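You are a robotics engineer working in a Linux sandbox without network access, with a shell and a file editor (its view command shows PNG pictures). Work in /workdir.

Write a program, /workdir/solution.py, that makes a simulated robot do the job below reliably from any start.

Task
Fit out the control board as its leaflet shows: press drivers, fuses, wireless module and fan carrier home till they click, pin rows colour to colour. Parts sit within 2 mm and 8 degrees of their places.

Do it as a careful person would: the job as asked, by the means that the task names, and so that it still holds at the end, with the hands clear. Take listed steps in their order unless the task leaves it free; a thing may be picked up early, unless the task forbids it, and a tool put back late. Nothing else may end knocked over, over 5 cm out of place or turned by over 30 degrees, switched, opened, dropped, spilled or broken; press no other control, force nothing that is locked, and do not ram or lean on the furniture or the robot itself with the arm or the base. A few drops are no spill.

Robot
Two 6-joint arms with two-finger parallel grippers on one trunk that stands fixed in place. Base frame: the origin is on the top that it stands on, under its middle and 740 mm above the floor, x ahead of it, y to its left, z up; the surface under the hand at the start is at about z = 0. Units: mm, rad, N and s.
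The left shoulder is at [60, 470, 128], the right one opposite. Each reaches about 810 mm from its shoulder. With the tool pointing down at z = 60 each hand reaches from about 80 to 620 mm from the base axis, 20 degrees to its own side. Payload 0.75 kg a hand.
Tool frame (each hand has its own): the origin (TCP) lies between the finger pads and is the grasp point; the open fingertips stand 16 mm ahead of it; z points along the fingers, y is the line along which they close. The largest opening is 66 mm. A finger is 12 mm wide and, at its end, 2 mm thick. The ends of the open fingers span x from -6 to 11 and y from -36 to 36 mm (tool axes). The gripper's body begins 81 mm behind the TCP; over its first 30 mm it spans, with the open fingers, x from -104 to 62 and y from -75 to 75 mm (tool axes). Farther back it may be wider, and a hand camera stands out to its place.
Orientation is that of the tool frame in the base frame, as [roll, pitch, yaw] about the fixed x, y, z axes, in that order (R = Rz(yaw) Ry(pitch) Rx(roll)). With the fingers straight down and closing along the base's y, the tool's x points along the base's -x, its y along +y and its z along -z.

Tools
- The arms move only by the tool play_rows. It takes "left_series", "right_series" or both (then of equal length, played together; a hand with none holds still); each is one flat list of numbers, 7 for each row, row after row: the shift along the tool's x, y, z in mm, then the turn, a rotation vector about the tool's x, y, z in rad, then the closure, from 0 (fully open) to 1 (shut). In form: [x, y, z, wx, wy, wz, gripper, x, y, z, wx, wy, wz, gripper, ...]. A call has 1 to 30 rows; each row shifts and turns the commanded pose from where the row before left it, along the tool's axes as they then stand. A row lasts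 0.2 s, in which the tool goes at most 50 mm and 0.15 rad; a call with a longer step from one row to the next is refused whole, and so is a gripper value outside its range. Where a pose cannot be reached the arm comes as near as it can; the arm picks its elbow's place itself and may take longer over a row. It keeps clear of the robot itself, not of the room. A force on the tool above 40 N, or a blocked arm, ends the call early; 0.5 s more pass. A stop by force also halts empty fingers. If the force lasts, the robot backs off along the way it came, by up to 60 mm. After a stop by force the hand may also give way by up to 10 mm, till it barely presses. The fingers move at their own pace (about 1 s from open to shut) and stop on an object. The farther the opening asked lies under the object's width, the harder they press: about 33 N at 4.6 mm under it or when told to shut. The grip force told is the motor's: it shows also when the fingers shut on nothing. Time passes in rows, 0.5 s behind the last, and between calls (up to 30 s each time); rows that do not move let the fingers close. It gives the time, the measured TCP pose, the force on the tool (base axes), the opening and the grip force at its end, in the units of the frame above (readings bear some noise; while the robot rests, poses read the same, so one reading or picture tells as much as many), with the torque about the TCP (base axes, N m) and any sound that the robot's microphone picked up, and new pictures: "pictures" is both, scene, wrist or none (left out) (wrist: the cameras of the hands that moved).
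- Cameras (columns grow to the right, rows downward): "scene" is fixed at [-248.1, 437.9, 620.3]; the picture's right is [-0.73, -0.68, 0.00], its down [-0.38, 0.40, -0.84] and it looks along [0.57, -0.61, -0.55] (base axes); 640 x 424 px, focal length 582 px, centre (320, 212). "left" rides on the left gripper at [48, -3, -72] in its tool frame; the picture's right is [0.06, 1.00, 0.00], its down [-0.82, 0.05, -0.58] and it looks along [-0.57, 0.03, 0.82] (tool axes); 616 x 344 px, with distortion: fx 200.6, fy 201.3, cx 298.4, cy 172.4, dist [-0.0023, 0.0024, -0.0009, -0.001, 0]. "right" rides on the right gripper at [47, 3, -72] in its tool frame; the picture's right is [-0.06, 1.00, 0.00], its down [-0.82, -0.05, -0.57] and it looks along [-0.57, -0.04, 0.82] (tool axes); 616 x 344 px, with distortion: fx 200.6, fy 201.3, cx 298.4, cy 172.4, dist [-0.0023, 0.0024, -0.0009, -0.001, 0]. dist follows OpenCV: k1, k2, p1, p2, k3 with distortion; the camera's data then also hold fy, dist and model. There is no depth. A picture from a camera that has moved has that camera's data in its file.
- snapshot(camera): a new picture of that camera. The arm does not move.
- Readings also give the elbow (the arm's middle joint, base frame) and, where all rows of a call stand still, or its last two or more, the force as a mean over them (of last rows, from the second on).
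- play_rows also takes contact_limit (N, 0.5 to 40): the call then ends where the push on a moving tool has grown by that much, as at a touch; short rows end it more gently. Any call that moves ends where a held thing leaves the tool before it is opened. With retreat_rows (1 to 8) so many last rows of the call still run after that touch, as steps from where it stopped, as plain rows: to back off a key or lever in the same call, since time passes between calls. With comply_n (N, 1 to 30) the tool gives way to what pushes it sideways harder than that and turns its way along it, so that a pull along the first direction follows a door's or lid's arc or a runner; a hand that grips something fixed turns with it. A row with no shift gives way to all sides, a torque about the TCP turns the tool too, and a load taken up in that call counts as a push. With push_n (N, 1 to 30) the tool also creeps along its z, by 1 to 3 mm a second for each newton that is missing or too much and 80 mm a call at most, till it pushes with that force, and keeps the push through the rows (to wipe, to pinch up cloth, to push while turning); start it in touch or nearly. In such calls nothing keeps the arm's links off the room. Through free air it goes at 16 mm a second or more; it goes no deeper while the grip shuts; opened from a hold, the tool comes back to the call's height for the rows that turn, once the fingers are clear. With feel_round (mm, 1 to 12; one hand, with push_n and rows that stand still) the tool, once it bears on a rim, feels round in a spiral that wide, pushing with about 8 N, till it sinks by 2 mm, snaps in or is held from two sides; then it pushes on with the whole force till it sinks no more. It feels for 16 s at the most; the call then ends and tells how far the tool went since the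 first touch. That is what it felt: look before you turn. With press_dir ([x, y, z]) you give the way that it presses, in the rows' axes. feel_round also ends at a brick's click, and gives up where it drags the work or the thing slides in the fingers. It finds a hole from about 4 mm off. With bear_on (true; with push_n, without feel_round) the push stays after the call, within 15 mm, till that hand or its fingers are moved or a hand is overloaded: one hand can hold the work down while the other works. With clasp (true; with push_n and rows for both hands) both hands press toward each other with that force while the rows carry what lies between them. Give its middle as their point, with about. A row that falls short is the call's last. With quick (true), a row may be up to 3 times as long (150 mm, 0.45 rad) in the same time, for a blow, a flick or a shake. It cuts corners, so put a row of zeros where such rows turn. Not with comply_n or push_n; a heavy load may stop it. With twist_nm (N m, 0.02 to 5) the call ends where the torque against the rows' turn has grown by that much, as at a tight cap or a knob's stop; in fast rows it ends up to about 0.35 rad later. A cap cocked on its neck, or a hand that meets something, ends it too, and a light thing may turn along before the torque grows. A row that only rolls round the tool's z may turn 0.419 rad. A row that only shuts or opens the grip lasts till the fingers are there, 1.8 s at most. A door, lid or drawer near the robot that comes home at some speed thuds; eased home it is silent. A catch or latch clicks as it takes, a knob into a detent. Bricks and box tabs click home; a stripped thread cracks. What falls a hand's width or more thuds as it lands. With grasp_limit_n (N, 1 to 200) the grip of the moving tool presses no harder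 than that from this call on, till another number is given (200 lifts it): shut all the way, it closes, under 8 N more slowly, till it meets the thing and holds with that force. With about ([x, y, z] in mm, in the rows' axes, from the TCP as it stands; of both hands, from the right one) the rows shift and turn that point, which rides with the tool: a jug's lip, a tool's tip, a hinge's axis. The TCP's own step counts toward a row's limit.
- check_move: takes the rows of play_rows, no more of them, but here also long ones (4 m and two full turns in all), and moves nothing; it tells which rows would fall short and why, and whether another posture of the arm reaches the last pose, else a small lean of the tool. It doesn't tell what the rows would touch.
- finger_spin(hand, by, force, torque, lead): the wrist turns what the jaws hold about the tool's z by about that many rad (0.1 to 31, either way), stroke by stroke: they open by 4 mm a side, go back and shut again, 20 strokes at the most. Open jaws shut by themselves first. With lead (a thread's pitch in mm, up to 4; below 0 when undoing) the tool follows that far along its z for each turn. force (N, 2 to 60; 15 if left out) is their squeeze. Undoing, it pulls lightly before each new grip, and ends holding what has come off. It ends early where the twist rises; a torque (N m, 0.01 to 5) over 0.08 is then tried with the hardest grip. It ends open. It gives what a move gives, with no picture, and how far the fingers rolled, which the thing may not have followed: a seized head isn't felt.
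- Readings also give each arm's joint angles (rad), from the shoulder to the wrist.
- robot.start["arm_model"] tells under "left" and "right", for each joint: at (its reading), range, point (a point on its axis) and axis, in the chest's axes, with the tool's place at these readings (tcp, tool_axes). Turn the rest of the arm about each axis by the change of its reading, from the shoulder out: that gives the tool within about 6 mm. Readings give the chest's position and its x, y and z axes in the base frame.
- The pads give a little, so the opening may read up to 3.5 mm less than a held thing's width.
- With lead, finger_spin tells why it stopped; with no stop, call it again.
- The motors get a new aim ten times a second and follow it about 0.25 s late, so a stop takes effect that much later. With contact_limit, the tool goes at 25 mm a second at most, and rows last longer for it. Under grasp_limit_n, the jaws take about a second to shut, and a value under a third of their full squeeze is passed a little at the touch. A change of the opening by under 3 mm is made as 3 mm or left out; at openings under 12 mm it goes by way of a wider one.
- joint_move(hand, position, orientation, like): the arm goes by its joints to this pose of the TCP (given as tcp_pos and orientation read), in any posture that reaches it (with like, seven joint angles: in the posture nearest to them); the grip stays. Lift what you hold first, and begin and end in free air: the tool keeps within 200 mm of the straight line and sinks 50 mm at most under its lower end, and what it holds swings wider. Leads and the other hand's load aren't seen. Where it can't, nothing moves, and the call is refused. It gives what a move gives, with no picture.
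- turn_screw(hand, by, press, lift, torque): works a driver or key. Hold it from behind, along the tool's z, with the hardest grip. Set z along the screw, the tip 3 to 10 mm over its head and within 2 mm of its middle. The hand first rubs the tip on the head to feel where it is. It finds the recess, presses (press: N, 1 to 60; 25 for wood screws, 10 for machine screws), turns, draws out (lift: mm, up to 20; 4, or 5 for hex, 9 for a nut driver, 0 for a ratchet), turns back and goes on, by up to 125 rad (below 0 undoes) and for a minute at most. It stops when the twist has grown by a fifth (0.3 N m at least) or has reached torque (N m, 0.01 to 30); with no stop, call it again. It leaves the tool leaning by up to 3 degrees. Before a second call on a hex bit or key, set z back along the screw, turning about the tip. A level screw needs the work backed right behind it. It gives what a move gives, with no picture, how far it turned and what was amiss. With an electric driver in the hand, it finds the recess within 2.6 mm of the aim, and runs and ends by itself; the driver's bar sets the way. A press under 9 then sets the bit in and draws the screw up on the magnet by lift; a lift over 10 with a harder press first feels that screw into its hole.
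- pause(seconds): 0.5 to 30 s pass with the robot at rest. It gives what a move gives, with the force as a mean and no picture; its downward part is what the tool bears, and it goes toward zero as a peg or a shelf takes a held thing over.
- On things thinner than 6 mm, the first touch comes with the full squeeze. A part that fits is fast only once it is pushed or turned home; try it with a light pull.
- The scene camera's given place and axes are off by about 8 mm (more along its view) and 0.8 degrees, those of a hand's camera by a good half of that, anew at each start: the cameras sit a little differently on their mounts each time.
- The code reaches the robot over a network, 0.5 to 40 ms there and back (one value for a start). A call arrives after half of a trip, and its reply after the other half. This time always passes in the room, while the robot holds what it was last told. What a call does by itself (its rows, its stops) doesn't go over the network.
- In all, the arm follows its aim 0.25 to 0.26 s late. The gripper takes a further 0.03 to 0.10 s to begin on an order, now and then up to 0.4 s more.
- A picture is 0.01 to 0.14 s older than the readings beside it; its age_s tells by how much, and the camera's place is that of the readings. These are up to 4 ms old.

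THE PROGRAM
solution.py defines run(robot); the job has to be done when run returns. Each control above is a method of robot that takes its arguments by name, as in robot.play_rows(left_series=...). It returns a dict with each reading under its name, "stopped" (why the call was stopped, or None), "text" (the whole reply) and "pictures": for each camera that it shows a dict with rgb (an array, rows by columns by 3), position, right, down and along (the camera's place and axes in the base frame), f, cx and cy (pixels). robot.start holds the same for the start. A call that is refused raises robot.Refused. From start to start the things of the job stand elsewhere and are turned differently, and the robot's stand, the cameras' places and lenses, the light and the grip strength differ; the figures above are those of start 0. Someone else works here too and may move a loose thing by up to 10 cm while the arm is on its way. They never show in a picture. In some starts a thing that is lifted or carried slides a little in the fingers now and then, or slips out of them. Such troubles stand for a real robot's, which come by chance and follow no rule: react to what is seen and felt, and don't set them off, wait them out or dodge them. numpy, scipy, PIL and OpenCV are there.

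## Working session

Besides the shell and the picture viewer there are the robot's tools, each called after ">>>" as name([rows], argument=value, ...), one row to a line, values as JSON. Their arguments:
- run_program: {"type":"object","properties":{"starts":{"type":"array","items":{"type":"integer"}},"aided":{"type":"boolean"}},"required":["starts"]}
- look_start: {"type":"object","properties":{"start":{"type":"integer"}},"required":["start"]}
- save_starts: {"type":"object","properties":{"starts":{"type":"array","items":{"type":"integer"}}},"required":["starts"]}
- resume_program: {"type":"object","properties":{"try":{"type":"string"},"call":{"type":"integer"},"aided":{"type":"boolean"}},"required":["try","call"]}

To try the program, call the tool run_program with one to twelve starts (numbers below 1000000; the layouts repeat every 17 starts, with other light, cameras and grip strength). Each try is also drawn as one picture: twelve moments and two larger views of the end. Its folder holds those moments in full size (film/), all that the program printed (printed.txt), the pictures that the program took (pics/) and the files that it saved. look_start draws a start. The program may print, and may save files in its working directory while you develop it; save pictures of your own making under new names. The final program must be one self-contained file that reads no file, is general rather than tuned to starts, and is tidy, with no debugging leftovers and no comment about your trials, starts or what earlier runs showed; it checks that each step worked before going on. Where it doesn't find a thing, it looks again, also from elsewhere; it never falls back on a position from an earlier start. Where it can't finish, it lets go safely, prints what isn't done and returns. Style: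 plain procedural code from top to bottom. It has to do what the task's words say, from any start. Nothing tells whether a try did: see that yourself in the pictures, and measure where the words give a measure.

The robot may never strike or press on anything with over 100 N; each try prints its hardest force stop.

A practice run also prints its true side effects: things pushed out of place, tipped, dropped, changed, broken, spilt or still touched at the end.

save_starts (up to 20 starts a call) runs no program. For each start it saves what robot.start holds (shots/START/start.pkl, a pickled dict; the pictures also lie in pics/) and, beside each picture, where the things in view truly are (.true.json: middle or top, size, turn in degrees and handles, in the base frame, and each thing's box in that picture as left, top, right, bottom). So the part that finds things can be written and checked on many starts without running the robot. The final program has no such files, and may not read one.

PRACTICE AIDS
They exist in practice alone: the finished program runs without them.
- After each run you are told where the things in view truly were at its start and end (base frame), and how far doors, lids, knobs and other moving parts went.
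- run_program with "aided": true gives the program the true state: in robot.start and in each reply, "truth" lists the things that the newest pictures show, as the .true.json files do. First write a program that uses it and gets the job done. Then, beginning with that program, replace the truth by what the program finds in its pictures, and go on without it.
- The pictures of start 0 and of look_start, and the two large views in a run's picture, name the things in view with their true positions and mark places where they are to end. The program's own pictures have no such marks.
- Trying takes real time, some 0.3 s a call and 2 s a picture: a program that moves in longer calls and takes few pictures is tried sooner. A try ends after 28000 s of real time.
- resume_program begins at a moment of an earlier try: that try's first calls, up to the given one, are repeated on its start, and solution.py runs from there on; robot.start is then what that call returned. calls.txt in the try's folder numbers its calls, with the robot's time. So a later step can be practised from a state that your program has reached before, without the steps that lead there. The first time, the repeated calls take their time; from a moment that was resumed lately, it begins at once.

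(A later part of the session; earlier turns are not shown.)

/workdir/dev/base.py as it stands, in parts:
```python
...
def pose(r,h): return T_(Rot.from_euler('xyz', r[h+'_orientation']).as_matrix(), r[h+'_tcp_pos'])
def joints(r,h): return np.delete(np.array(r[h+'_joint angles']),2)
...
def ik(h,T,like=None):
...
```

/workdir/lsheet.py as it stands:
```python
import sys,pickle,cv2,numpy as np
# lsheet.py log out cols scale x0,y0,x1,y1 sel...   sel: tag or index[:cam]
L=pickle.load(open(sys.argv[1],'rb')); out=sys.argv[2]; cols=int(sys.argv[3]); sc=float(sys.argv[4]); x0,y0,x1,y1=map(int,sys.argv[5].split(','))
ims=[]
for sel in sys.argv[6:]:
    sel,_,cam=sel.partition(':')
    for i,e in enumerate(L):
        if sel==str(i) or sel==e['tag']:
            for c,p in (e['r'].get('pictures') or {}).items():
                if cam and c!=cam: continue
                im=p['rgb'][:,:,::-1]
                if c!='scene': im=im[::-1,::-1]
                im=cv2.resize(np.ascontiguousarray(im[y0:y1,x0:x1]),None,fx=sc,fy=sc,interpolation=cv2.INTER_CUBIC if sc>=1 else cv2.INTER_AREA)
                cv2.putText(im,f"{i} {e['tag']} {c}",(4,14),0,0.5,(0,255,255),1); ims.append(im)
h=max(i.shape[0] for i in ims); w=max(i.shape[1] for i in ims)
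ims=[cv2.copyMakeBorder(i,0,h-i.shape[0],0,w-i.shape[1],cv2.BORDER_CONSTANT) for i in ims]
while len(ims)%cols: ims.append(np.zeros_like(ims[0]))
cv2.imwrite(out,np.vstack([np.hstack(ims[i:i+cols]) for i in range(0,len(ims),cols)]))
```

View /workdir/v/a.png

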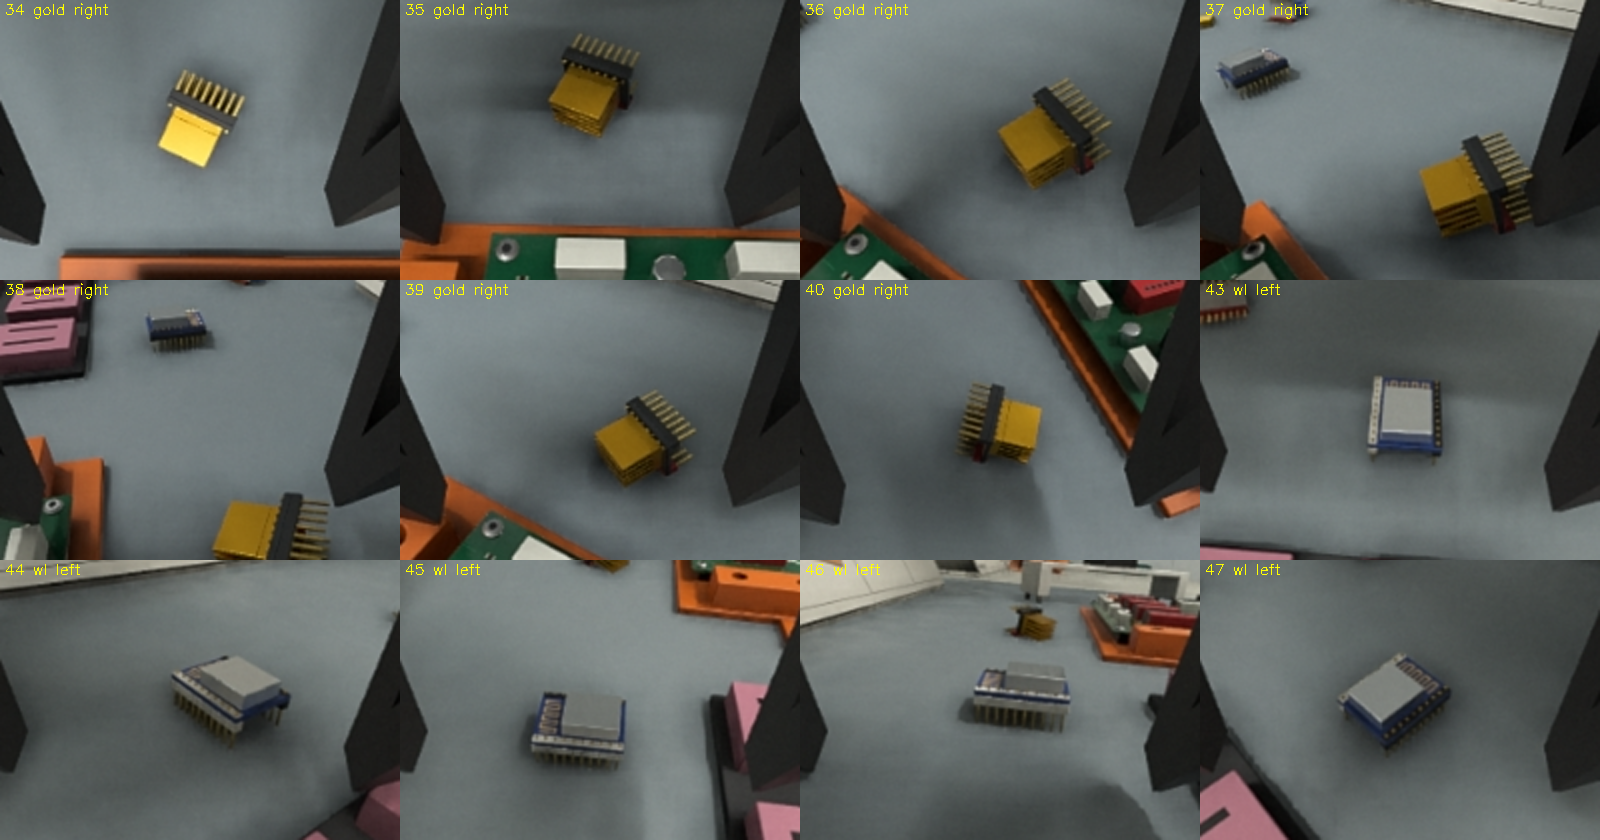

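View /workdir/v/b.png

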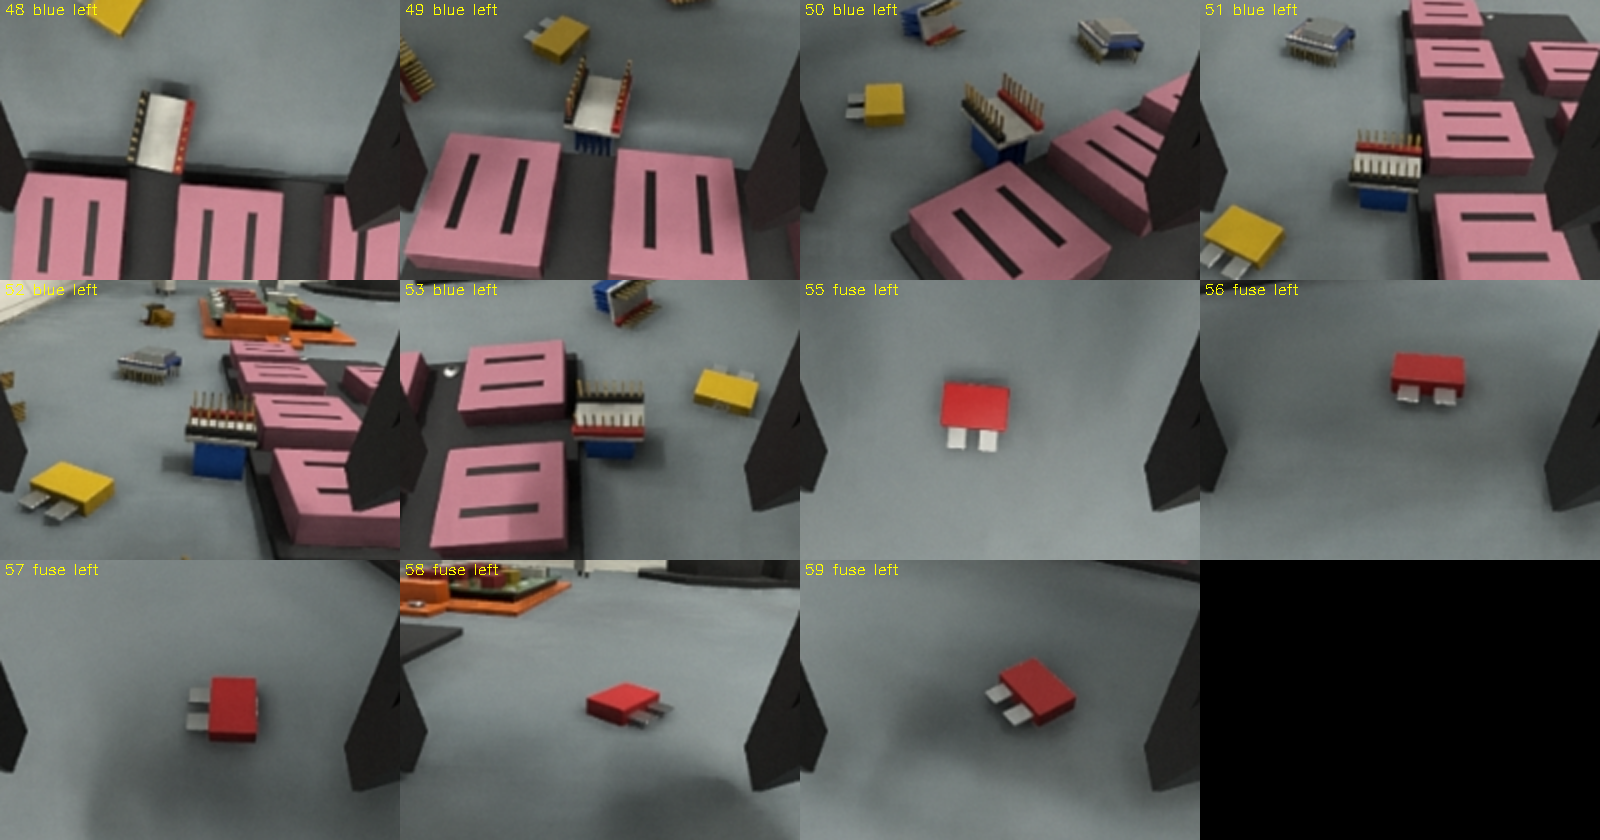

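```bash
cd /workdir; grep -a "^J " runs/006_start0/printed.txt; grep -a "dq" runs/005_start0/printed.txt | cut -c1-190 | head -50; python lsheet.py runs/005_start0/log.pkl v/a.png 3 1.0 0,0,616,344 26 28 29 31 61 63 3 18 20; python - <<'E'
import pickle
L=pickle.load(open('/workdir/runs/005_start0/log.pkl','rb'))
r=L[66]['r']; print(r.keys()); print(r['text']); p=r['pictures']; print({k:v for k,v in list(p.values())[0].items() if k!='rgb'})
E
```

```text
J 1 40:37 0:4 -10:-7 -15:-9 -20:-14 -25:-20 -30:-26 -20:-22 -10:-12 0:-2 5:2 10:7 15:12 20:17 0:4
J 2 40:23 0:18 -10:8 -15:2 -20:1 -25:-4 -30:-9 -20:-10 -10:-10 0:-10 5:-10 10:-1 15:2 20:10 0:9
J 3 40:35 0:10 -10:1 -15:-6 -20:-8 -25:-15 -30:-20 -20:-20 -10:-18 0:-14 5:-3 10:1 15:8 20:13 0:13
J 4 40:35 0:0 -10:-4 -15:-11 -20:-12 -25:-26 -30:-26 -20:-22 -10:-9 0:-5 5:-0 10:2 15:7 20:21 0:0
J 5 40:33 0:-0 -10:-4 -15:-8 -20:-15 -25:-21 -30:-26 -20:-20 -10:-11 0:-11 5:3 10:4 15:10 20:14 0:6
J 6 40:33 0:2 -10:-11 -15:-16 -20:-15 -25:-15 -30:-27 -20:-28 -10:-10 0:-8 5:-0 10:3 15:9 20:23 0:3
1  left [250. 300. 250.] err [ 2.8 -2.5  1.5] dq [  1.1   16.75 -19.53  -2.     9.19  -3.9 ] None [4.9, -4.7, 5.7] 66.0
2 board right [ 279.02 -166.    118.49] err [-0.12  1.8   3.51] dq [  3.03 -14.78   6.03   1.11 -13.93  -2.49] None [0.3, 2.2, 2.0] 66.0
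3 board right [ 250.59 -166.     92.78] err [ 1.11  0.6  -5.08] dq [-3.87 19.54 -4.8   5.04  0.57 -7.04] None [9.5, 10.5, -0.4] 66.0
4 board right [ 231.49 -166.     82.26] err [ 0.81  0.8  -3.36] dq [-3.18 14.55 -5.26  3.    1.12 -6.18] None [6.8, 10.8, 0.3] 66.0
5 board right [ 200.45 -166.     80.01] err [ 1.85  0.9  -2.71] dq [-3.78 15.16 -7.72 -0.17  1.81 -3.03] None [3.9, 10.7, -0.6] 66.0
6 board right [ 177.31 -166.     61.17] err [1.39 1.6  5.63] dq [  1.4  -12.05  -4.1  -10.16   6.22   9.81] None [0.3, 3.7, 4.3] 66.0
7 board right [ 238.27 -208.73   72.64] err [ 0.13  1.13 -2.84] dq [ 3.15 12.47 -2.43 -4.89 -4.44  3.36] None [4.8, 9.8, 0.1] 66.0
8 board right [ 281.   -233.51   79.71] err [-2.2  -0.69  3.39] dq [  3.98 -17.12   8.44  -1.14   0.05   4.19] None [-7.8, -5.6, -2.7] 66.0
9 board right [ 281.   -278.76   65.4 ] err [-0.4   2.26  0.1 ] dq [ 2.06  8.88 -7.2   9.03  8.66 -5.9 ] None [9.1, 4.2, -1.0] 66.0
10 board right [ 281.   -182.45   96.88] err [-0.7  -2.15  3.32] dq [ -1.73 -17.72  13.3    1.57  -6.62   0.33] None [-6.3, -11.5, -2.4] 66.0
11 board right [ 207.54 -166.    138.28] err [ 2.36  0.1  -2.88] dq [-0.64 12.89 -5.53 -9.45  2.56  0.76] None [6.1, 10.4, 1.8] 66.0
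12 board right [ 241.98 -126.98   77.69] err [-0.68 -4.22  2.71] dq [ -3.32 -16.93  13.48   1.15   0.17  -4.84] None [-5.1, -10.2, 0.5] 66.0
13 board right [ 281.   -117.54   94.98] err [-2.1  -2.36  3.52] dq [  5.31 -11.57   5.1   -8.61   7.21   2.63] None [-7.3, -9.0, -1.4] 66.0
14 board right [ 315.26 -131.74   94.98] err [-1.26 -0.86  3.02] dq [-0.27 -9.24  4.87  2.1   2.1  -0.1 ] None [-4.0, -4.8, -0.1] 66.0
15 board right [ 279.02 -166.    188.49] err [-1.72 -1.1   1.61] dq [  3.03 -10.86   9.09  -3.56  -3.77  -8.57] None [-10.5, -8.2, -5.0] 66.0
16 board right [ 179.08 -203.09  198.9 ] err [ 1.22  1.29 -2.6 ] dq [-0.04  9.79 -2.34 -2.24 -1.42  5.33] None [5.7, 9.8, 4.5] 66.0
17 boardnear right [ 270.57 -110.     53.59] err [-1.37 -2.3   3.91] dq [  2.45 -12.4    4.57  -3.    11.24  -4.55] None [-6.4, -9.7, 0.2] 66.0
18 boardnear right [ 293.8  -110.     63.13] err [-1.   -0.7   2.47] dq [  2.71 -13.13  10.38  -1.46  -6.41  -3.52] None [-10.1, -10.6, -2.2] 66.0
19 boardnear right [ 270.57 -220.     53.59] err [ 1.93  1.7  -2.69] dq [ -3.81  19.59 -14.52   7.     8.34  -3.81] None [7.4, 7.7, -1.3] 66.0
20 boardnear right [ 293.8  -220.     63.13] err [-1.7  -0.4   2.47] dq [  3.03 -11.67   9.21  -0.99  -2.72  -3.61] None [-10.5, -6.3, -0.8] 66.0
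21 boardnear right [ 225.57 -120.     53.59] err [ 1.43  0.5  -5.69] dq [ -2.94  23.96 -12.51  -0.     7.96  -2.94] None [6.5, 10.5, -1.6] 66.0
22 boardnear right [ 248.8  -120.     63.13] err [-1.2  -0.5   1.57] dq [  3.92 -11.61   9.62  -4.31  -9.54   2.44] None [-9.2, -8.9, -1.3] 66.0
23 boardnear right [ 225.57 -210.     53.59] err [ 1.63  0.5  -3.29] dq [-3.76 16.19 -5.75 -0.   -0.04 -1.76] None [6.6, 9.8, -1.7] 66.0
24 boardnear right [ 248.8  -210.     63.13] err [-1.1  -0.8   2.17] dq [  1.87 -14.69  11.13  -0.15  -8.57   1.23] None [-9.5, -6.6, -1.6] 66.0
25  right [ 300. -250.  150.] err [ 0.8  1.1 -2.4] dq [-3.95 13.86 -6.86  7.    4.41  0.05] None [7.7, 6.1, 2.6] 66.0
26 fan right [ 305.02 -359.    173.49] err [-2.02 -1.    0.01] dq [ -6.38 -14.82  15.33   6.85 -11.2  -11.22] None [-9.2, -2.2, -3.5] 66.0
27 fan right [ 319.93 -432.33  115.67] err [-0.03  1.53 -2.37] dq [-5.87  9.11  0.48 15.77  1.78 -9.6 ] None [9.6, 1.3, 1.5] 66.0
28 fan right [ 328.9 -483.2   73.8] err [-2.1  2.8 -1. ] dq [ -3.44  -1.37  13.49  16.57  -2.42 -16.07] None [-7.6, 4.5, -1.0] 66.0
29 fan right [ 229.9  -399.99  130.99] err [ 0.2  -0.21  0.41] dq [-17.62  -2.18  -1.22  15.99   0.56 -19.91] None [7.3, 1.1, 4.0] 66.0
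30 fan right [ 187.35 -422.62   77.22] err [ 0.15  2.52 10.08] dq [ 57.66  89.45 -63.53 -33.29  25.44  63.46] None [4.4, 0.7, 5.9] 66.0
31 fan right [ 269.21 -462.82  104.95] err [-2.21  3.02  0.55] dq [ 18.77  43.05 -34.67 -19.69  57.11  36.47] None [-6.9, 3.9, -4.0] 66.0
32 fan right [ 267.91 -291.29  138.21] err [-0.31  0.39  3.09] dq [-36.03  32.23 -40.6   54.    62.77 -61.23] None [-5.9, -6.2, -2.5] 66.0
33  right [ 300. -200.  150.] err [ 0.1 -0.7  0.5] dq [-31.15  31.82 -38.74  52.    61.32 -45.15] None [-5.9, -8.6, -4.4] 66.0
34 gold right [ 373.24 -125.     50.15] err [-8.54  2.4  -1.25] dq [  2.24  30.56 -26.93  38.69  54.15  -1.77] None [-16.7, -12.2, 0.9] 66.0
35 gold right [ 349.53 -125.     39.04] err [ -8.23   1.3  -14.34] dq [-10.96  54.34 -37.53  74.97  58.31 -57.43] None [9.8, 10.7, -3.0] 66.0
36 gold right [ 366.55 -151.71   39.04] err [-13.35  27.61 -13.84] dq [ 50.08  78.41 -80.43  37.49  45.33 530.31] stopped in row 7 (right hand): the force on the tool passed its limit at 40 
37 gold right [ 362.66 -160.03   27.03] err [-6.96 39.03  0.37] dq [  80.52  107.66 -212.38 -129.41  220.77  476.9 ] stopped in row 5 (right hand): the force on the tool passed its limit at 
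38 gold right [ 379.   -157.15   36.35] err [-19.2   41.15  -1.45] dq [ 73.9   17.6   -9.59  72.84 -68.73 188.98] stopped in row 7 (right hand): the force on the tool passed its limit at 51 
39 gold right [ 345.68 -109.46   30.32] err [ -1.88 -13.34   5.28] dq [ -131.27   -73.72    62.93   314.12   -71.54 -1236.37] stopped in row 10 (right hand): the force on the tool passed its
40 gold right [ 388.91 -103.74   43.67] err [-3.01  2.04  2.33] dq [ -1.41  -3.45  -1.53  24.32   7.44 -82.81] None [-9.5, -10.9, -1.4] 66.0
41  right [ 300. -250.  200.] err [13.8  1.1 -3. ] dq [ -36.95   41.32  -35.75   19.      2.84 -100.95] None [8.3, 7.8, 1.3] 66.0
42  left [300. 100. 150.] err [-1.4  4.5  3.7] dq [ -2.37 -14.31   9.19  -2.     9.52  -4.37] None [-5.1, 9.1, -1.5] 66.0
43 wl left [339.53  -2.    39.04] err [0.97 3.4  3.36] dq [ -4.87  -7.31   2.43  -0.78  11.92 -10.71] None [-7.5, 13.1, -0.1] 66.0
44 wl left [343.01  23.99  30.32] err [ 6.59 -0.19 -7.12] dq [ -9.67  23.63 -18.28  -3.93  -1.11  17.22] None [13.4, -18.1, -3.6] 65.9
45 wl left [367.97  27.45  39.04] err [-0.27 -1.35  2.86] dq [ 4.17 -2.27 -6.6  -7.82  4.36  5.34] None [-9.1, 12.3, -1.4] 66.0
46 wl left [367.6   38.23  23.59] err [ -1.8    0.57 -11.59] dq [  3.88  27.24 -13.55 -13.92  14.25  11.25] None [8.0, -10.7, -3.4] 66.0
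47 wl left [348.16 -22.84  39.04] err [3.64 0.04 2.76] dq [ -5.98   7.36 -21.47   1.81  12.72 -11.23] None [-11.1, 19.9, -1.4] 66.0
48 blue left [331.8  102.    60.13] err [  1.3   -2.2  -11.13] dq [  3.61  36.03 -22.28  -2.78   4.01   4.88] None [11.4, -11.4, -3.5] 66.0
49 blue left [305.32 102.    47.87] err [ 1.18 -0.2  -7.47] dq [ -2.31  27.89 -17.74   1.56  15.7   -6.3 ] None [7.7, -10.5, -0.9] 66.0
50 blue left [310.84 129.16  41.65] err [ 0.16 -0.66 -5.75] dq [  0.75  21.31 -14.34  -1.54  12.39  -3.35] None [5.2, -10.1, -3.1] 66.0
dict_keys(['stopped', 'text', 'time', 'left_tcp_pos', 'left_orientation', 'left_force', 'left_mean force', 'left_moment', 'left_finger_gap', 'left_gripper_force', 'left_joint angles', 'left_elbow', 'right_tcp_pos', 'right_orientation', 'right_force', 'right_mean force', 'right_moment', 'right_finger_gap', 'right_gripper_force', 'right_joint angles', 'right_elbow', "left joints allow a turn about the tool's z of", 'chest position', 'chest axes', 'stops so far', 'truth', 'pictures'])
time: 179.3
left_tcp_pos: [151.2, 148.6, 146.5]
left_orientation: [3.126, 0.002, -3.141]
left_force: [3.8, -9.2, 0.8]
left_mean force: [3.26, -9.47, 1.65]
left_moment: [0.25, 0.11, -0.01]
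left_finger_gap: 46.0
left_gripper_force: 0.0
left_joint angles: [1.299, -0.035, 0.0, 1.888, -0.005, 1.304, 1.299]
left_elbow: [73.1, 423.0, 430.1]
right_tcp_pos: [311.0, -253.0, 199.9]
right_orientation: [3.133, -0.014, -3.079]
right_force: [0.6, 1.1, 0.2]
right_mean force: [0.83, 0.8, -0.15]
right_moment: [0.0, 0.0, -0.02]
right_finger_gap: 66.0
right_gripper_force: 0.0
right_joint angles: [0.703, -0.082, 0.0, 1.759, 0.017, 1.47, 0.639]
right_elbow: [87.0, -448.0, 432.0]
left joints allow a turn about the tool's z of: [4.363, -1.745]
chest position: [0.1, 0.0, 128.0]
chest axes: [[1.0, 0.0, 0.0], [0.0, 1.0, 0.0], [0.0, 0.0, 1.0]]
stops so far: 4, the hardest at 51 N
{'position': array([103.8, 145.2, 217.8]), 'right': array([-0.0588,  0.9982,  0.0155]), 'down': array([0.8158, 0.039 , 0.5771]), 'along': array([ 0.5755,  0.0466, -0.8165]), 'f': 200.6, 'cx': 298.4, 'cy': 172.4, 'fy': 201.3, 'dist': array([-0.0023,  0.0024, -0.0009, -0.001 ,  0.    ]), 'model': 'radial', 'age_s': 0.037}
```

View /workdir/v/a.png

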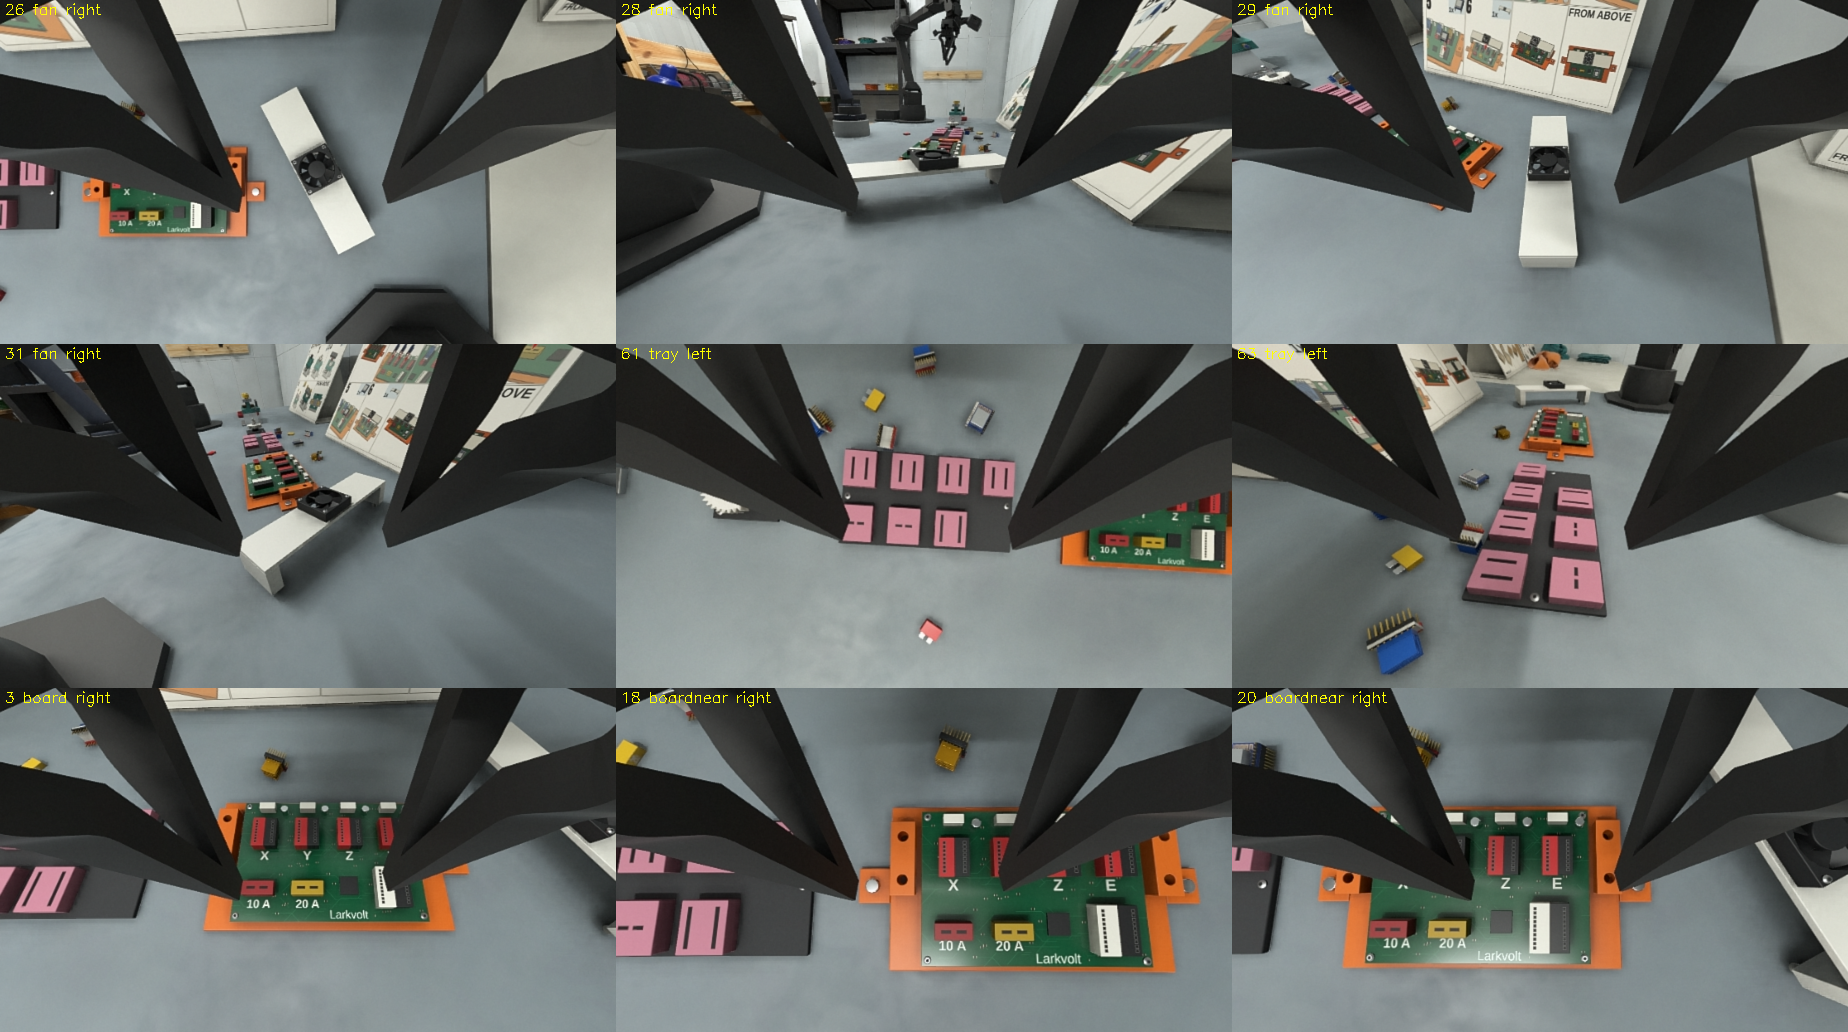

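```bash
cd /workdir/dev; python - <<'E'
from base import *
np.set_printoptions(precision=1)
L=pickle.load(open('/workdir/runs/006_start0/log.pkl','rb'))
S=[e for e in L if e['tag']=='step']
q0=ik('right',S[1]['cmd']['right'])
for e in S[:62]:
    r=e['r']; print(np.round((ik('right',e['cmd']['right'])-q0)*1000),(ik('right',pose(r,'right'))-q0)*1000,(joints(r,'right')-q0)*1000,r['right_force'], r['time'])
E
```

```text
[40. -0.  0. -0.  0. -0.] [ 37.2 -10.4  -6.1  -0.4   2.6  -1.2] [ 37.9 -11.4  -5.8  -0.    3.6  -1.1] [2.3, 1.6, 3.9] 150.6
[0. 0. 0. 0. 0. 0.] [  4.  -10.1  -5.8  -0.4   2.   -0.5] [ 4.9 -9.4 -5.8 -0.   1.6 -1.1] [0.3, 2.5, 4.2] 151.5
[-10.  -0.   0.  -0.   0.  -0.] [ -6.7 -10.3  -4.5   0.4   1.5  -1.3] [-6.1 -9.4 -3.8 -0.   1.6 -2.1] [1.3, 2.8, 4.5] 152.4
[-15.   0.   0.  -0.   0.   0.] [ -9.4 -10.1  -4.   -1.8   1.8  -0.2] [-11.1  -9.4  -3.8  -0.    1.6  -2.1] [1.1, 2.5, 3.8] 153.3
[-20.  -0.   0.  -0.   0.   0.] [-14.2 -10.1  -2.2  -1.8  -0.    0. ] [-15.1  -9.4  -3.8  -0.    1.6  -2.1] [0.1, 1.7, 2.1] 154.2
[-25.   0.  -0.  -0.   0.  -0.] [-20.   -9.2  -3.4  -0.1   1.6  -1.4] [-20.1  -9.4  -2.8  -0.    1.6  -2.1] [0.3, 0.8, 1.6] 155.2
[-30.   0.   0.  -0.   0.  -0.] [-26.5  -9.2  -3.4  -1.4   3.1  -0.3] [-27.1  -9.4  -2.8  -0.    1.6  -2.1] [1.2, 0.5, 1.9] 156.1
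[-20.  -0.   0.  -0.   0.   0.] [-21.8  -9.5  -2.   -0.8   1.2   1.1] [-22.1  -9.4  -2.8  -0.    1.6  -1.1] [-1.3, -2.9, 0.3] 157.0
[-10.  -0.   0.  -0.   0.  -0.] [-11.8  -9.8  -1.9  -1.5   2.2   2.3] [-13.1  -9.4  -2.8  -0.    1.6   0.9] [-0.7, -1.6, 0.2] 157.9
[0. 0. 0. 0. 0. 0.] [-2.4 -9.5 -1.6 -1.5  1.6  3.8] [-2.1 -9.4 -2.8 -0.   1.6  0.9] [-2.4, -2.7, -0.3] 158.8
[ 5.  0. -0.  0.  0.  0.] [ 2.3 -9.5 -1.6 -1.5  1.6  3.2] [ 0.9 -7.4 -2.8 -0.   3.6  0.9] [-1.6, -2.8, 0.1] 159.7
[10.  0.  0. -0.  0.  0.] [ 6.6 -9.8 -0.5 -1.5  0.8  1.5] [ 5.9 -7.4 -2.8 -0.   3.6  0.9] [-0.8, -3.4, -0.2] 160.7
[15.  0.  0. -0.  0. -0.] [11.9 -7.9 -3.5 -1.1  4.7  1.7] [11.9 -7.4 -2.8 -0.   3.6  0.9] [-1.3, -2.0, 1.3] 161.6
[20. -0.  0. -0.  0. -0.] [17.3 -7.6 -3.5 -1.1  4.4  2.1] [16.9 -7.4 -2.8 -0.   3.6  0.9] [-0.9, -2.8, 2.1] 162.5
[0. 0. 0. 0. 0. 0.] [ 4.  -7.7 -1.9 -2.8  1.7  1.4] [ 4.9 -7.4 -0.8 -2.   1.6 -1.1] [-2.3, -1.8, 0.0] 163.4
[-0. 40. -0. -0.  0. -0.] [ 2.1 23.4 -0.7 -0.2 -0.2 -3.6] [ 0.9 23.6 -0.8 -0.   1.6 -4.1] [-1.4, -1.4, 2.6] 164.3
[0. 0. 0. 0. 0. 0.] [-0.5 18.  -0.8  0.9  0.9 -5.5] [-1.1 18.6 -0.8 -0.   1.6 -8.1] [5.3, 7.9, -1.3] 165.2
[ -0. -10.  -0.  -0.   0.  -0.] [-1.3  7.7 -1.2  1.1  0.3 -5.3] [-1.1  7.6 -0.8  2.   1.6 -6.1] [3.9, 6.6, -2.9] 166.1
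[  0. -15.   0.  -0.   0.   0.] [-0.5  2.3 -0.3  1.4  1.1 -4.6] [-1.1  2.6 -0.8  2.   1.6 -6.1] [3.3, 6.9, -2.1] 167.0
[  0. -20.   0.   0.   0.  -0.] [-0.7  0.6 -0.1  0.6  2.  -4.6] [-1.1  0.6 -0.8  2.   3.6 -6.1] [1.2, 2.9, -4.6] 168.0
[  0. -25.   0.  -0.   0.   0.] [-1.3 -4.4 -1.1  2.4  2.7 -5.9] [-1.1 -4.4 -0.8  2.   3.6 -8.1] [2.5, 3.7, -5.3] 168.9
[  0. -30.   0.  -0.   0.   0.] [-1.1 -9.4 -1.4  2.   3.8 -5.4] [-1.1 -9.4 -0.8  2.   3.6 -8.1] [1.7, 3.2, -4.7] 169.8
[  0. -20.   0.   0.   0.  -0.] [ -0.3 -10.   -1.3  -2.8   3.3  -4.9] [-1.1 -9.4 -0.8 -0.   3.6 -6.1] [3.0, 3.6, -0.2] 170.7
[ -0. -10.  -0.  -0.   0.  -0.] [ -1.1 -10.1  -1.2   1.6   1.4  -5.3] [-1.1 -9.4 -0.8  2.   1.6 -6.1] [1.5, 2.3, 0.5] 171.6
[0. 0. 0. 0. 0. 0.] [ -0.7 -10.   -1.2   0.3   3.   -4.4] [-1.1 -9.4 -0.8  2.   1.6 -6.1] [-3.6, -4.9, 0.2] 172.5
[ 0.  5. -0. -0.  0.  0.] [-0.7 -9.8 -0.9  0.3  2.4 -4.4] [-1.1 -9.4 -0.8  2.   3.6 -6.1] [-2.3, -1.8, 3.0] 173.4
[ 0. 10. -0. -0.  0. -0.] [-1.1 -0.7 -0.5  1.1 -0.1 -5.1] [-1.1 -0.4 -0.8  2.   1.6 -6.1] [-4.5, -4.1, -0.1] 174.4
[ 0. 15. -0. -0.  0. -0.] [-0.5  2.2 -1.6 -0.2  1.3 -4. ] [-1.1  2.6 -0.8  2.   1.6 -6.1] [-1.5, -2.3, 2.4] 175.3
[ 0. 20. -0. -0.  0. -0.] [-0.3  9.8 -0.9  0.1  2.2 -2.9] [-1.1  9.6 -0.8  2.   3.6 -6.1] [-4.9, -6.3, -1.5] 176.2
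[0. 0. 0. 0. 0. 0.] [-0.2  9.4 -0.4 -0.2 -0.7 -1.8] [-1.1  9.6 -2.8 -0.   1.6 -4.1] [4.5, 6.0, -0.1] 177.1
[ 0. -0. 40. -0.  0.  0.] [-1.2  8.5 35.  -0.9 -1.1 -2.8] [-1.1  9.6 34.2 -0.  -0.4 -4.1] [6.0, 8.6, 1.4] 178.0
[0. 0. 0. 0. 0. 0.] [-1.9  8.8  9.6  0.9 -0.3 -3.9] [-1.1  9.6 10.2 -0.  -0.4 -4.1] [-3.2, -3.0, -5.9] 178.9
[ -0.   0. -10.  -0.   0.  -0.] [-2.   9.1  1.1  1.4 -0.7 -6.2] [-2.1  9.6  1.2  2.  -0.4 -6.1] [-1.6, -0.1, -4.0] 179.9
[  0.   0. -15.  -0.   0.   0.] [-1.7  8.2 -5.9  0.6  0.3 -3.5] [-2.1  9.6 -7.8  2.   1.6 -6.1] [-2.9, -4.2, -6.8] 180.8
[  0.   0. -20.  -0.   0.   0.] [-1.7  8.5 -7.9  0.6  1.8 -3.6] [-2.1  7.6 -7.8  2.   1.6 -6.1] [-2.4, -1.9, -4.8] 181.7
[  0.   0. -25.  -0.   0.   0.] [ -1.    6.9 -14.7   0.4   0.9  -2.8] [ -2.1   7.6 -16.8   2.    1.6  -6.1] [-3.3, -2.7, -4.9] 182.6
[  0.   0. -30.  -0.   0.   0.] [ -2.    8.1 -20.2   1.6   2.3  -4.2] [ -2.1   7.6 -19.8   2.    1.6  -6.1] [-2.7, -3.8, -4.8] 183.5
[  0.   0. -20.  -0.   0.   0.] [ -0.7   7.8 -20.5  -3.1   1.9  -1.2] [ -1.1   7.6 -21.8  -2.    1.6  -2.1] [3.2, 2.7, -1.3] 184.4
[ -0.   0. -10.  -0.   0.  -0.] [ -0.8   6.6 -17.8  -3.1   0.4  -1.2] [ -1.1   7.6 -19.8  -2.    1.6  -2.1] [6.3, 6.4, 0.3] 185.3
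[0. 0. 0. 0. 0. 0.] [ -0.3   7.8 -13.7  -2.8   4.3  -0.8] [ -1.1   7.6 -12.8  -2.    3.6  -2.1] [5.0, 7.0, 0.0] 186.3
[ 0.  0.  5. -0.  0.  0.] [-0.8  6.7 -3.5 -2.8  3.2 -1.3] [-1.1  7.6 -3.8 -2.   3.6 -2.1] [6.6, 6.9, 1.7] 187.2
[ 0. -0. 10. -0.  0.  0.] [ 0.2  5.9  1.2 -2.4  2.1  0.7] [-1.1  7.6  1.2 -2.   3.6 -1.1] [5.2, 5.8, 0.6] 188.1
[ 0. -0. 15. -0.  0.  0.] [-0.   6.9  7.5  1.6  2.9 -2.3] [-1.1  6.6  8.2  2.   3.6 -4.1] [4.9, 7.0, 1.6] 189.0
[ 0.  0. 20. -0.  0. -0.] [-0.8  6.6 12.7  1.2  1.6 -2.9] [-1.1  6.6 13.2  2.   3.6 -4.1] [5.0, 7.5, 1.5] 189.9
[0. 0. 0. 0. 0. 0.] [-0.5  5.8 13.4 -0.8 -2.3 -3.8] [-1.1  6.6 13.2  2.  -0.4 -6.1] [-0.6, 0.5, -2.4] 190.8
[ 0.  0.  0. 40.  0. -0.] [-1.7  6.  12.  35.  -2.3 -0.7] [-1.1  6.6 11.2 35.  -0.4 -2.1] [-1.7, -2.6, -3.4] 191.7
[0. 0. 0. 0. 0. 0.] [-1.   5.6  9.6  0.4 -1.4 -0.8] [-1.1  6.6 10.2 -0.  -2.4 -2.1] [0.3, -0.5, -3.7] 192.7
[  0.   0.   0. -10.   0.  -0.] [-0.5  6.   8.3 -4.4 -1.4 -4.4] [-1.1  6.6 10.2 -3.  -2.4 -6.1] [-2.5, -1.6, -4.0] 193.6
[ -0.  -0.   0. -15.   0.  -0.] [ -1.2   5.3   8.7 -10.7  -1.8  -3.6] [-1.1  6.6  8.2 -9.  -2.4 -6.1] [-2.1, -1.5, -3.3] 194.5
[  0.   0.   0. -20.   0.  -0.] [ -1.5   4.4   8.8 -12.4  -2.4  -5.3] [ -1.1   6.6   8.2 -12.   -2.4  -6.1] [-2.4, -1.1, -3.5] 195.4
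[  0.   0.   0. -25.   0.  -0.] [ -1.4   4.3   7.  -25.5  -1.2   0.1] [ -1.1   4.6   8.2 -24.   -2.4  -1.1] [0.4, 0.7, -2.1] 196.3
[  0.   0.   0. -30.   0.  -0.] [ -1.4   4.5   6.2 -25.5  -0.7  -0. ] [ -1.1   4.6   6.2 -24.   -2.4  -1.1] [-0.4, 1.3, -2.4] 197.2
[  0.   0.   0. -20.   0.  -0.] [ -1.4   3.9   6.4 -22.5  -0.5  -1.2] [ -1.1   4.6   6.2 -23.   -0.4  -1.1] [-2.9, -4.2, -3.7] 198.2
[  0.   0.   0. -10.   0.  -0.] [-2.2  4.6  5.2 -9.3  0.7 -5.2] [-2.1  4.6  6.2 -9.  -0.4 -4.1] [-0.5, -0.8, -3.0] 199.1
[0. 0. 0. 0. 0. 0.] [-1.6  5.2  4.4 -4.6  0.5 -0.4] [-2.1  4.6  4.2 -3.  -0.4 -1.1] [-2.9, -3.8, -3.0] 200.0
[ 0.  0.  0.  5.  0. -0.] [-1.3  3.9  5.5 -0.2 -1.1  0.4] [-1.1  4.6  4.2 -0.  -0.4 -1.1] [-2.4, -4.1, -4.0] 200.9
[ 0.  0.  0. 10.  0.  0.] [-1.   4.4  3.7  2.2  0.7  1.7] [-1.1  4.6  4.2  3.  -0.4 -1.1] [-2.3, -3.9, -3.1] 201.8
[ 0.  0.  0. 15.  0.  0.] [-1.   4.4  3.7  7.4 -0.6  1.7] [-1.1  4.6  3.2  9.  -0.4 -1.1] [-0.8, -2.0, -1.9] 202.7
[ 0.  0.  0. 20.  0. -0.] [-0.8  2.7  4.6 21.2 -1.5 -3.3] [-1.1  4.6  3.2 21.   1.6 -4.1] [0.5, 0.8, -1.5] 203.7
[0. 0. 0. 0. 0. 0.] [-0.8  3.4  2.8  0.3 -0.2 -2.5] [-1.1  4.6  3.2 -0.  -0.4 -2.1] [2.6, 2.9, 0.0] 204.6
[ 0.  0.  0. -0. 40.  0.] [ 0.9  3.8  2.2 -1.9 33.1  0.6] [-1.1  4.6  3.2 -0.  32.6 -2.1] [2.3, 1.0, -1.9] 205.5
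[0. 0. 0. 0. 0. 0.] [-0.6  3.3  3.1  0.3 -0.2 -1.3] [-1.1  4.6  3.2 -0.   1.6 -2.1] [0.6, 1.5, -0.6] 206.4
```

```bash
cd /workdir; python lsheet.py runs/006_start0/log.pkl v/a.png 3 0.9 0,0,616,344 own:right cross:right near:right; python - <<'E'
import cv2,numpy as np
im=cv2.imread('/workdir/v/a.png'); print(im.shape); im=(255*(im/255.)**0.7).astype(np.uint8); cv2.imwrite('/workdir/v/a.png',im[:310*5])
E
cat shots/*/pics/000_scene.true.json | python -c "
import sys,json,re
txt=sys.stdin.read()
dec=json.JSONDecoder(); i=0;k=0
import glob
for s in range(17):
    d=json.load(open(f'/workdir/shots/{s}/pics/000_scene.true.json'))
    print(s,'; '.join('%s %d,%d,%d t%d'%(''.join(w[0] for w in t['name'].split()[:2]),*t['centre'],t['tilt']) for t in d['things'] if t['name'].split()[-1] in('driver','fuse','module','carrier')))
"
```

```text
(1860, 1662, 3)
0 bm 349,172,7 t101; bm 338,102,12 t180; bm 422,72,7 t101; gm 379,-125,7 t101; rf 151,50,3 t90; yf 380,122,3 t90; wm 369,-2,7 t0; fc 307,-359,24 t0
1 bm 153,74,7 t101; bm 376,-240,7 t101; bm 175,-58,7 t101; gm 369,-97,7 t101; rf 388,113,3 t90; yf 431,187,3 t90; wm 201,28,7 t0; fc 143,-232,24 t0
2 bm 190,152,7 t101; bm 252,-21,7 t101; bm 438,159,7 t101; gm 438,-160,7 t101; rf 465,-89,3 t90; yf 200,-75,3 t90; wm 430,102,7 t0; fc 386,-299,24 t0
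3 bm 413,16,7 t101; bm 152,54,7 t101; bm 411,101,7 t101; gm 137,-88,7 t101; rf 206,170,3 t90; yf 311,-69,9 t180; wm 336,10,11 t18; fc 387,-164,24 t0
4 bm 224,124,7 t101; bm 211,-82,7 t101; bm 301,-241,10 t102; gm 420,-204,7 t101; rf 391,-65,4 t98; yf 383,-8,3 t90; wm 431,216,7 t0; fc 158,-245,24 t0
5 bm 350,-179,7 t101; bm 173,37,7 t101; bm 234,-213,11 t101; gm 350,-24,7 t101; rf 397,-123,3 t90; yf 154,-166,3 t90; wm 392,210,7 t0; fc 290,-353,24 t0
6 bm 251,3,7 t101; bm 195,-98,7 t101; bm 449,103,7 t101; gm 425,-14,7 t101; rf 277,92,4 t97; yf 471,56,3 t90; wm 432,-144,7 t0; fc 270,-272,24 t0
7 bm 556,102,7 t101; bm 338,7,7 t101; bm 242,-64,7 t101; gm 456,108,7 t101; rf 226,-15,3 t90; yf 209,185,3 t90; wm 461,-135,7 t0; fc 171,-46,24 t0
8 bm 312,40,11 t101; bm 175,244,7 t101; bm 310,-17,8 t107; gm 425,66,7 t101; rf 164,-58,3 t90; yf 396,-92,5 t90; wm 202,-102,7 t0; fc 388,-323,24 t0
9 bm 421,214,7 t101; bm 191,-95,7 t101; bm 162,20,7 t101; gm 293,17,10 t118; rf 116,74,3 t90; yf 217,25,3 t90; wm 474,88,7 t0; fc 221,-325,24 t0
10 bm 175,-140,7 t101; bm 442,-158,7 t101; bm 459,51,7 t101; gm 151,-20,7 t101; rf 242,-54,3 t90; yf 236,6,3 t90; wm 424,-41,7 t0; fc 322,-360,24 t0
11 bm 179,-75,7 t101; bm 241,4,7 t101; bm 219,91,7 t101; gm 431,132,7 t101; rf 399,9,3 t90; yf 506,82,3 t90; wm 238,-42,7 t0; fc 431,-228,24 t0
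12 bm 471,-138,7 t101; bm 451,173,7 t101; bm 378,-46,7 t101; gm 264,34,7 t101; rf 224,93,3 t90; yf 499,107,3 t90; wm 435,-226,7 t0; fc 202,-187,24 t0
13 bm 99,72,7 t101; bm 260,31,7 t101; bm 435,-229,7 t101; gm 259,251,7 t101; rf 438,8,3 t90; yf 219,-123,3 t90; wm 390,186,9 t13; fc 285,-318,24 t0
14 bm 266,-71,11 t101; bm 404,-138,7 t101; bm 372,-233,7 t101; gm 286,-35,17 t13; rf 149,-277,3 t90; yf 379,21,3 t90; wm 117,-219,7 t0; fc 333,-482,24 t0
15 bm 325,212,7 t101; bm 155,74,7 t101; bm 241,-211,7 t101; gm 425,5,7 t101; rf 426,139,3 t90; yf 243,151,3 t90; wm 418,-170,7 t0; fc 296,-374,24 t0
16 bm 38,129,7 t101; bm 395,241,7 t101; bm 197,53,7 t101; gm 449,182,7 t101; rf 359,-32,3 t90; yf 368,74,3 t90; wm 379,-116,7 t0; fc 292,-217,24 t0
```

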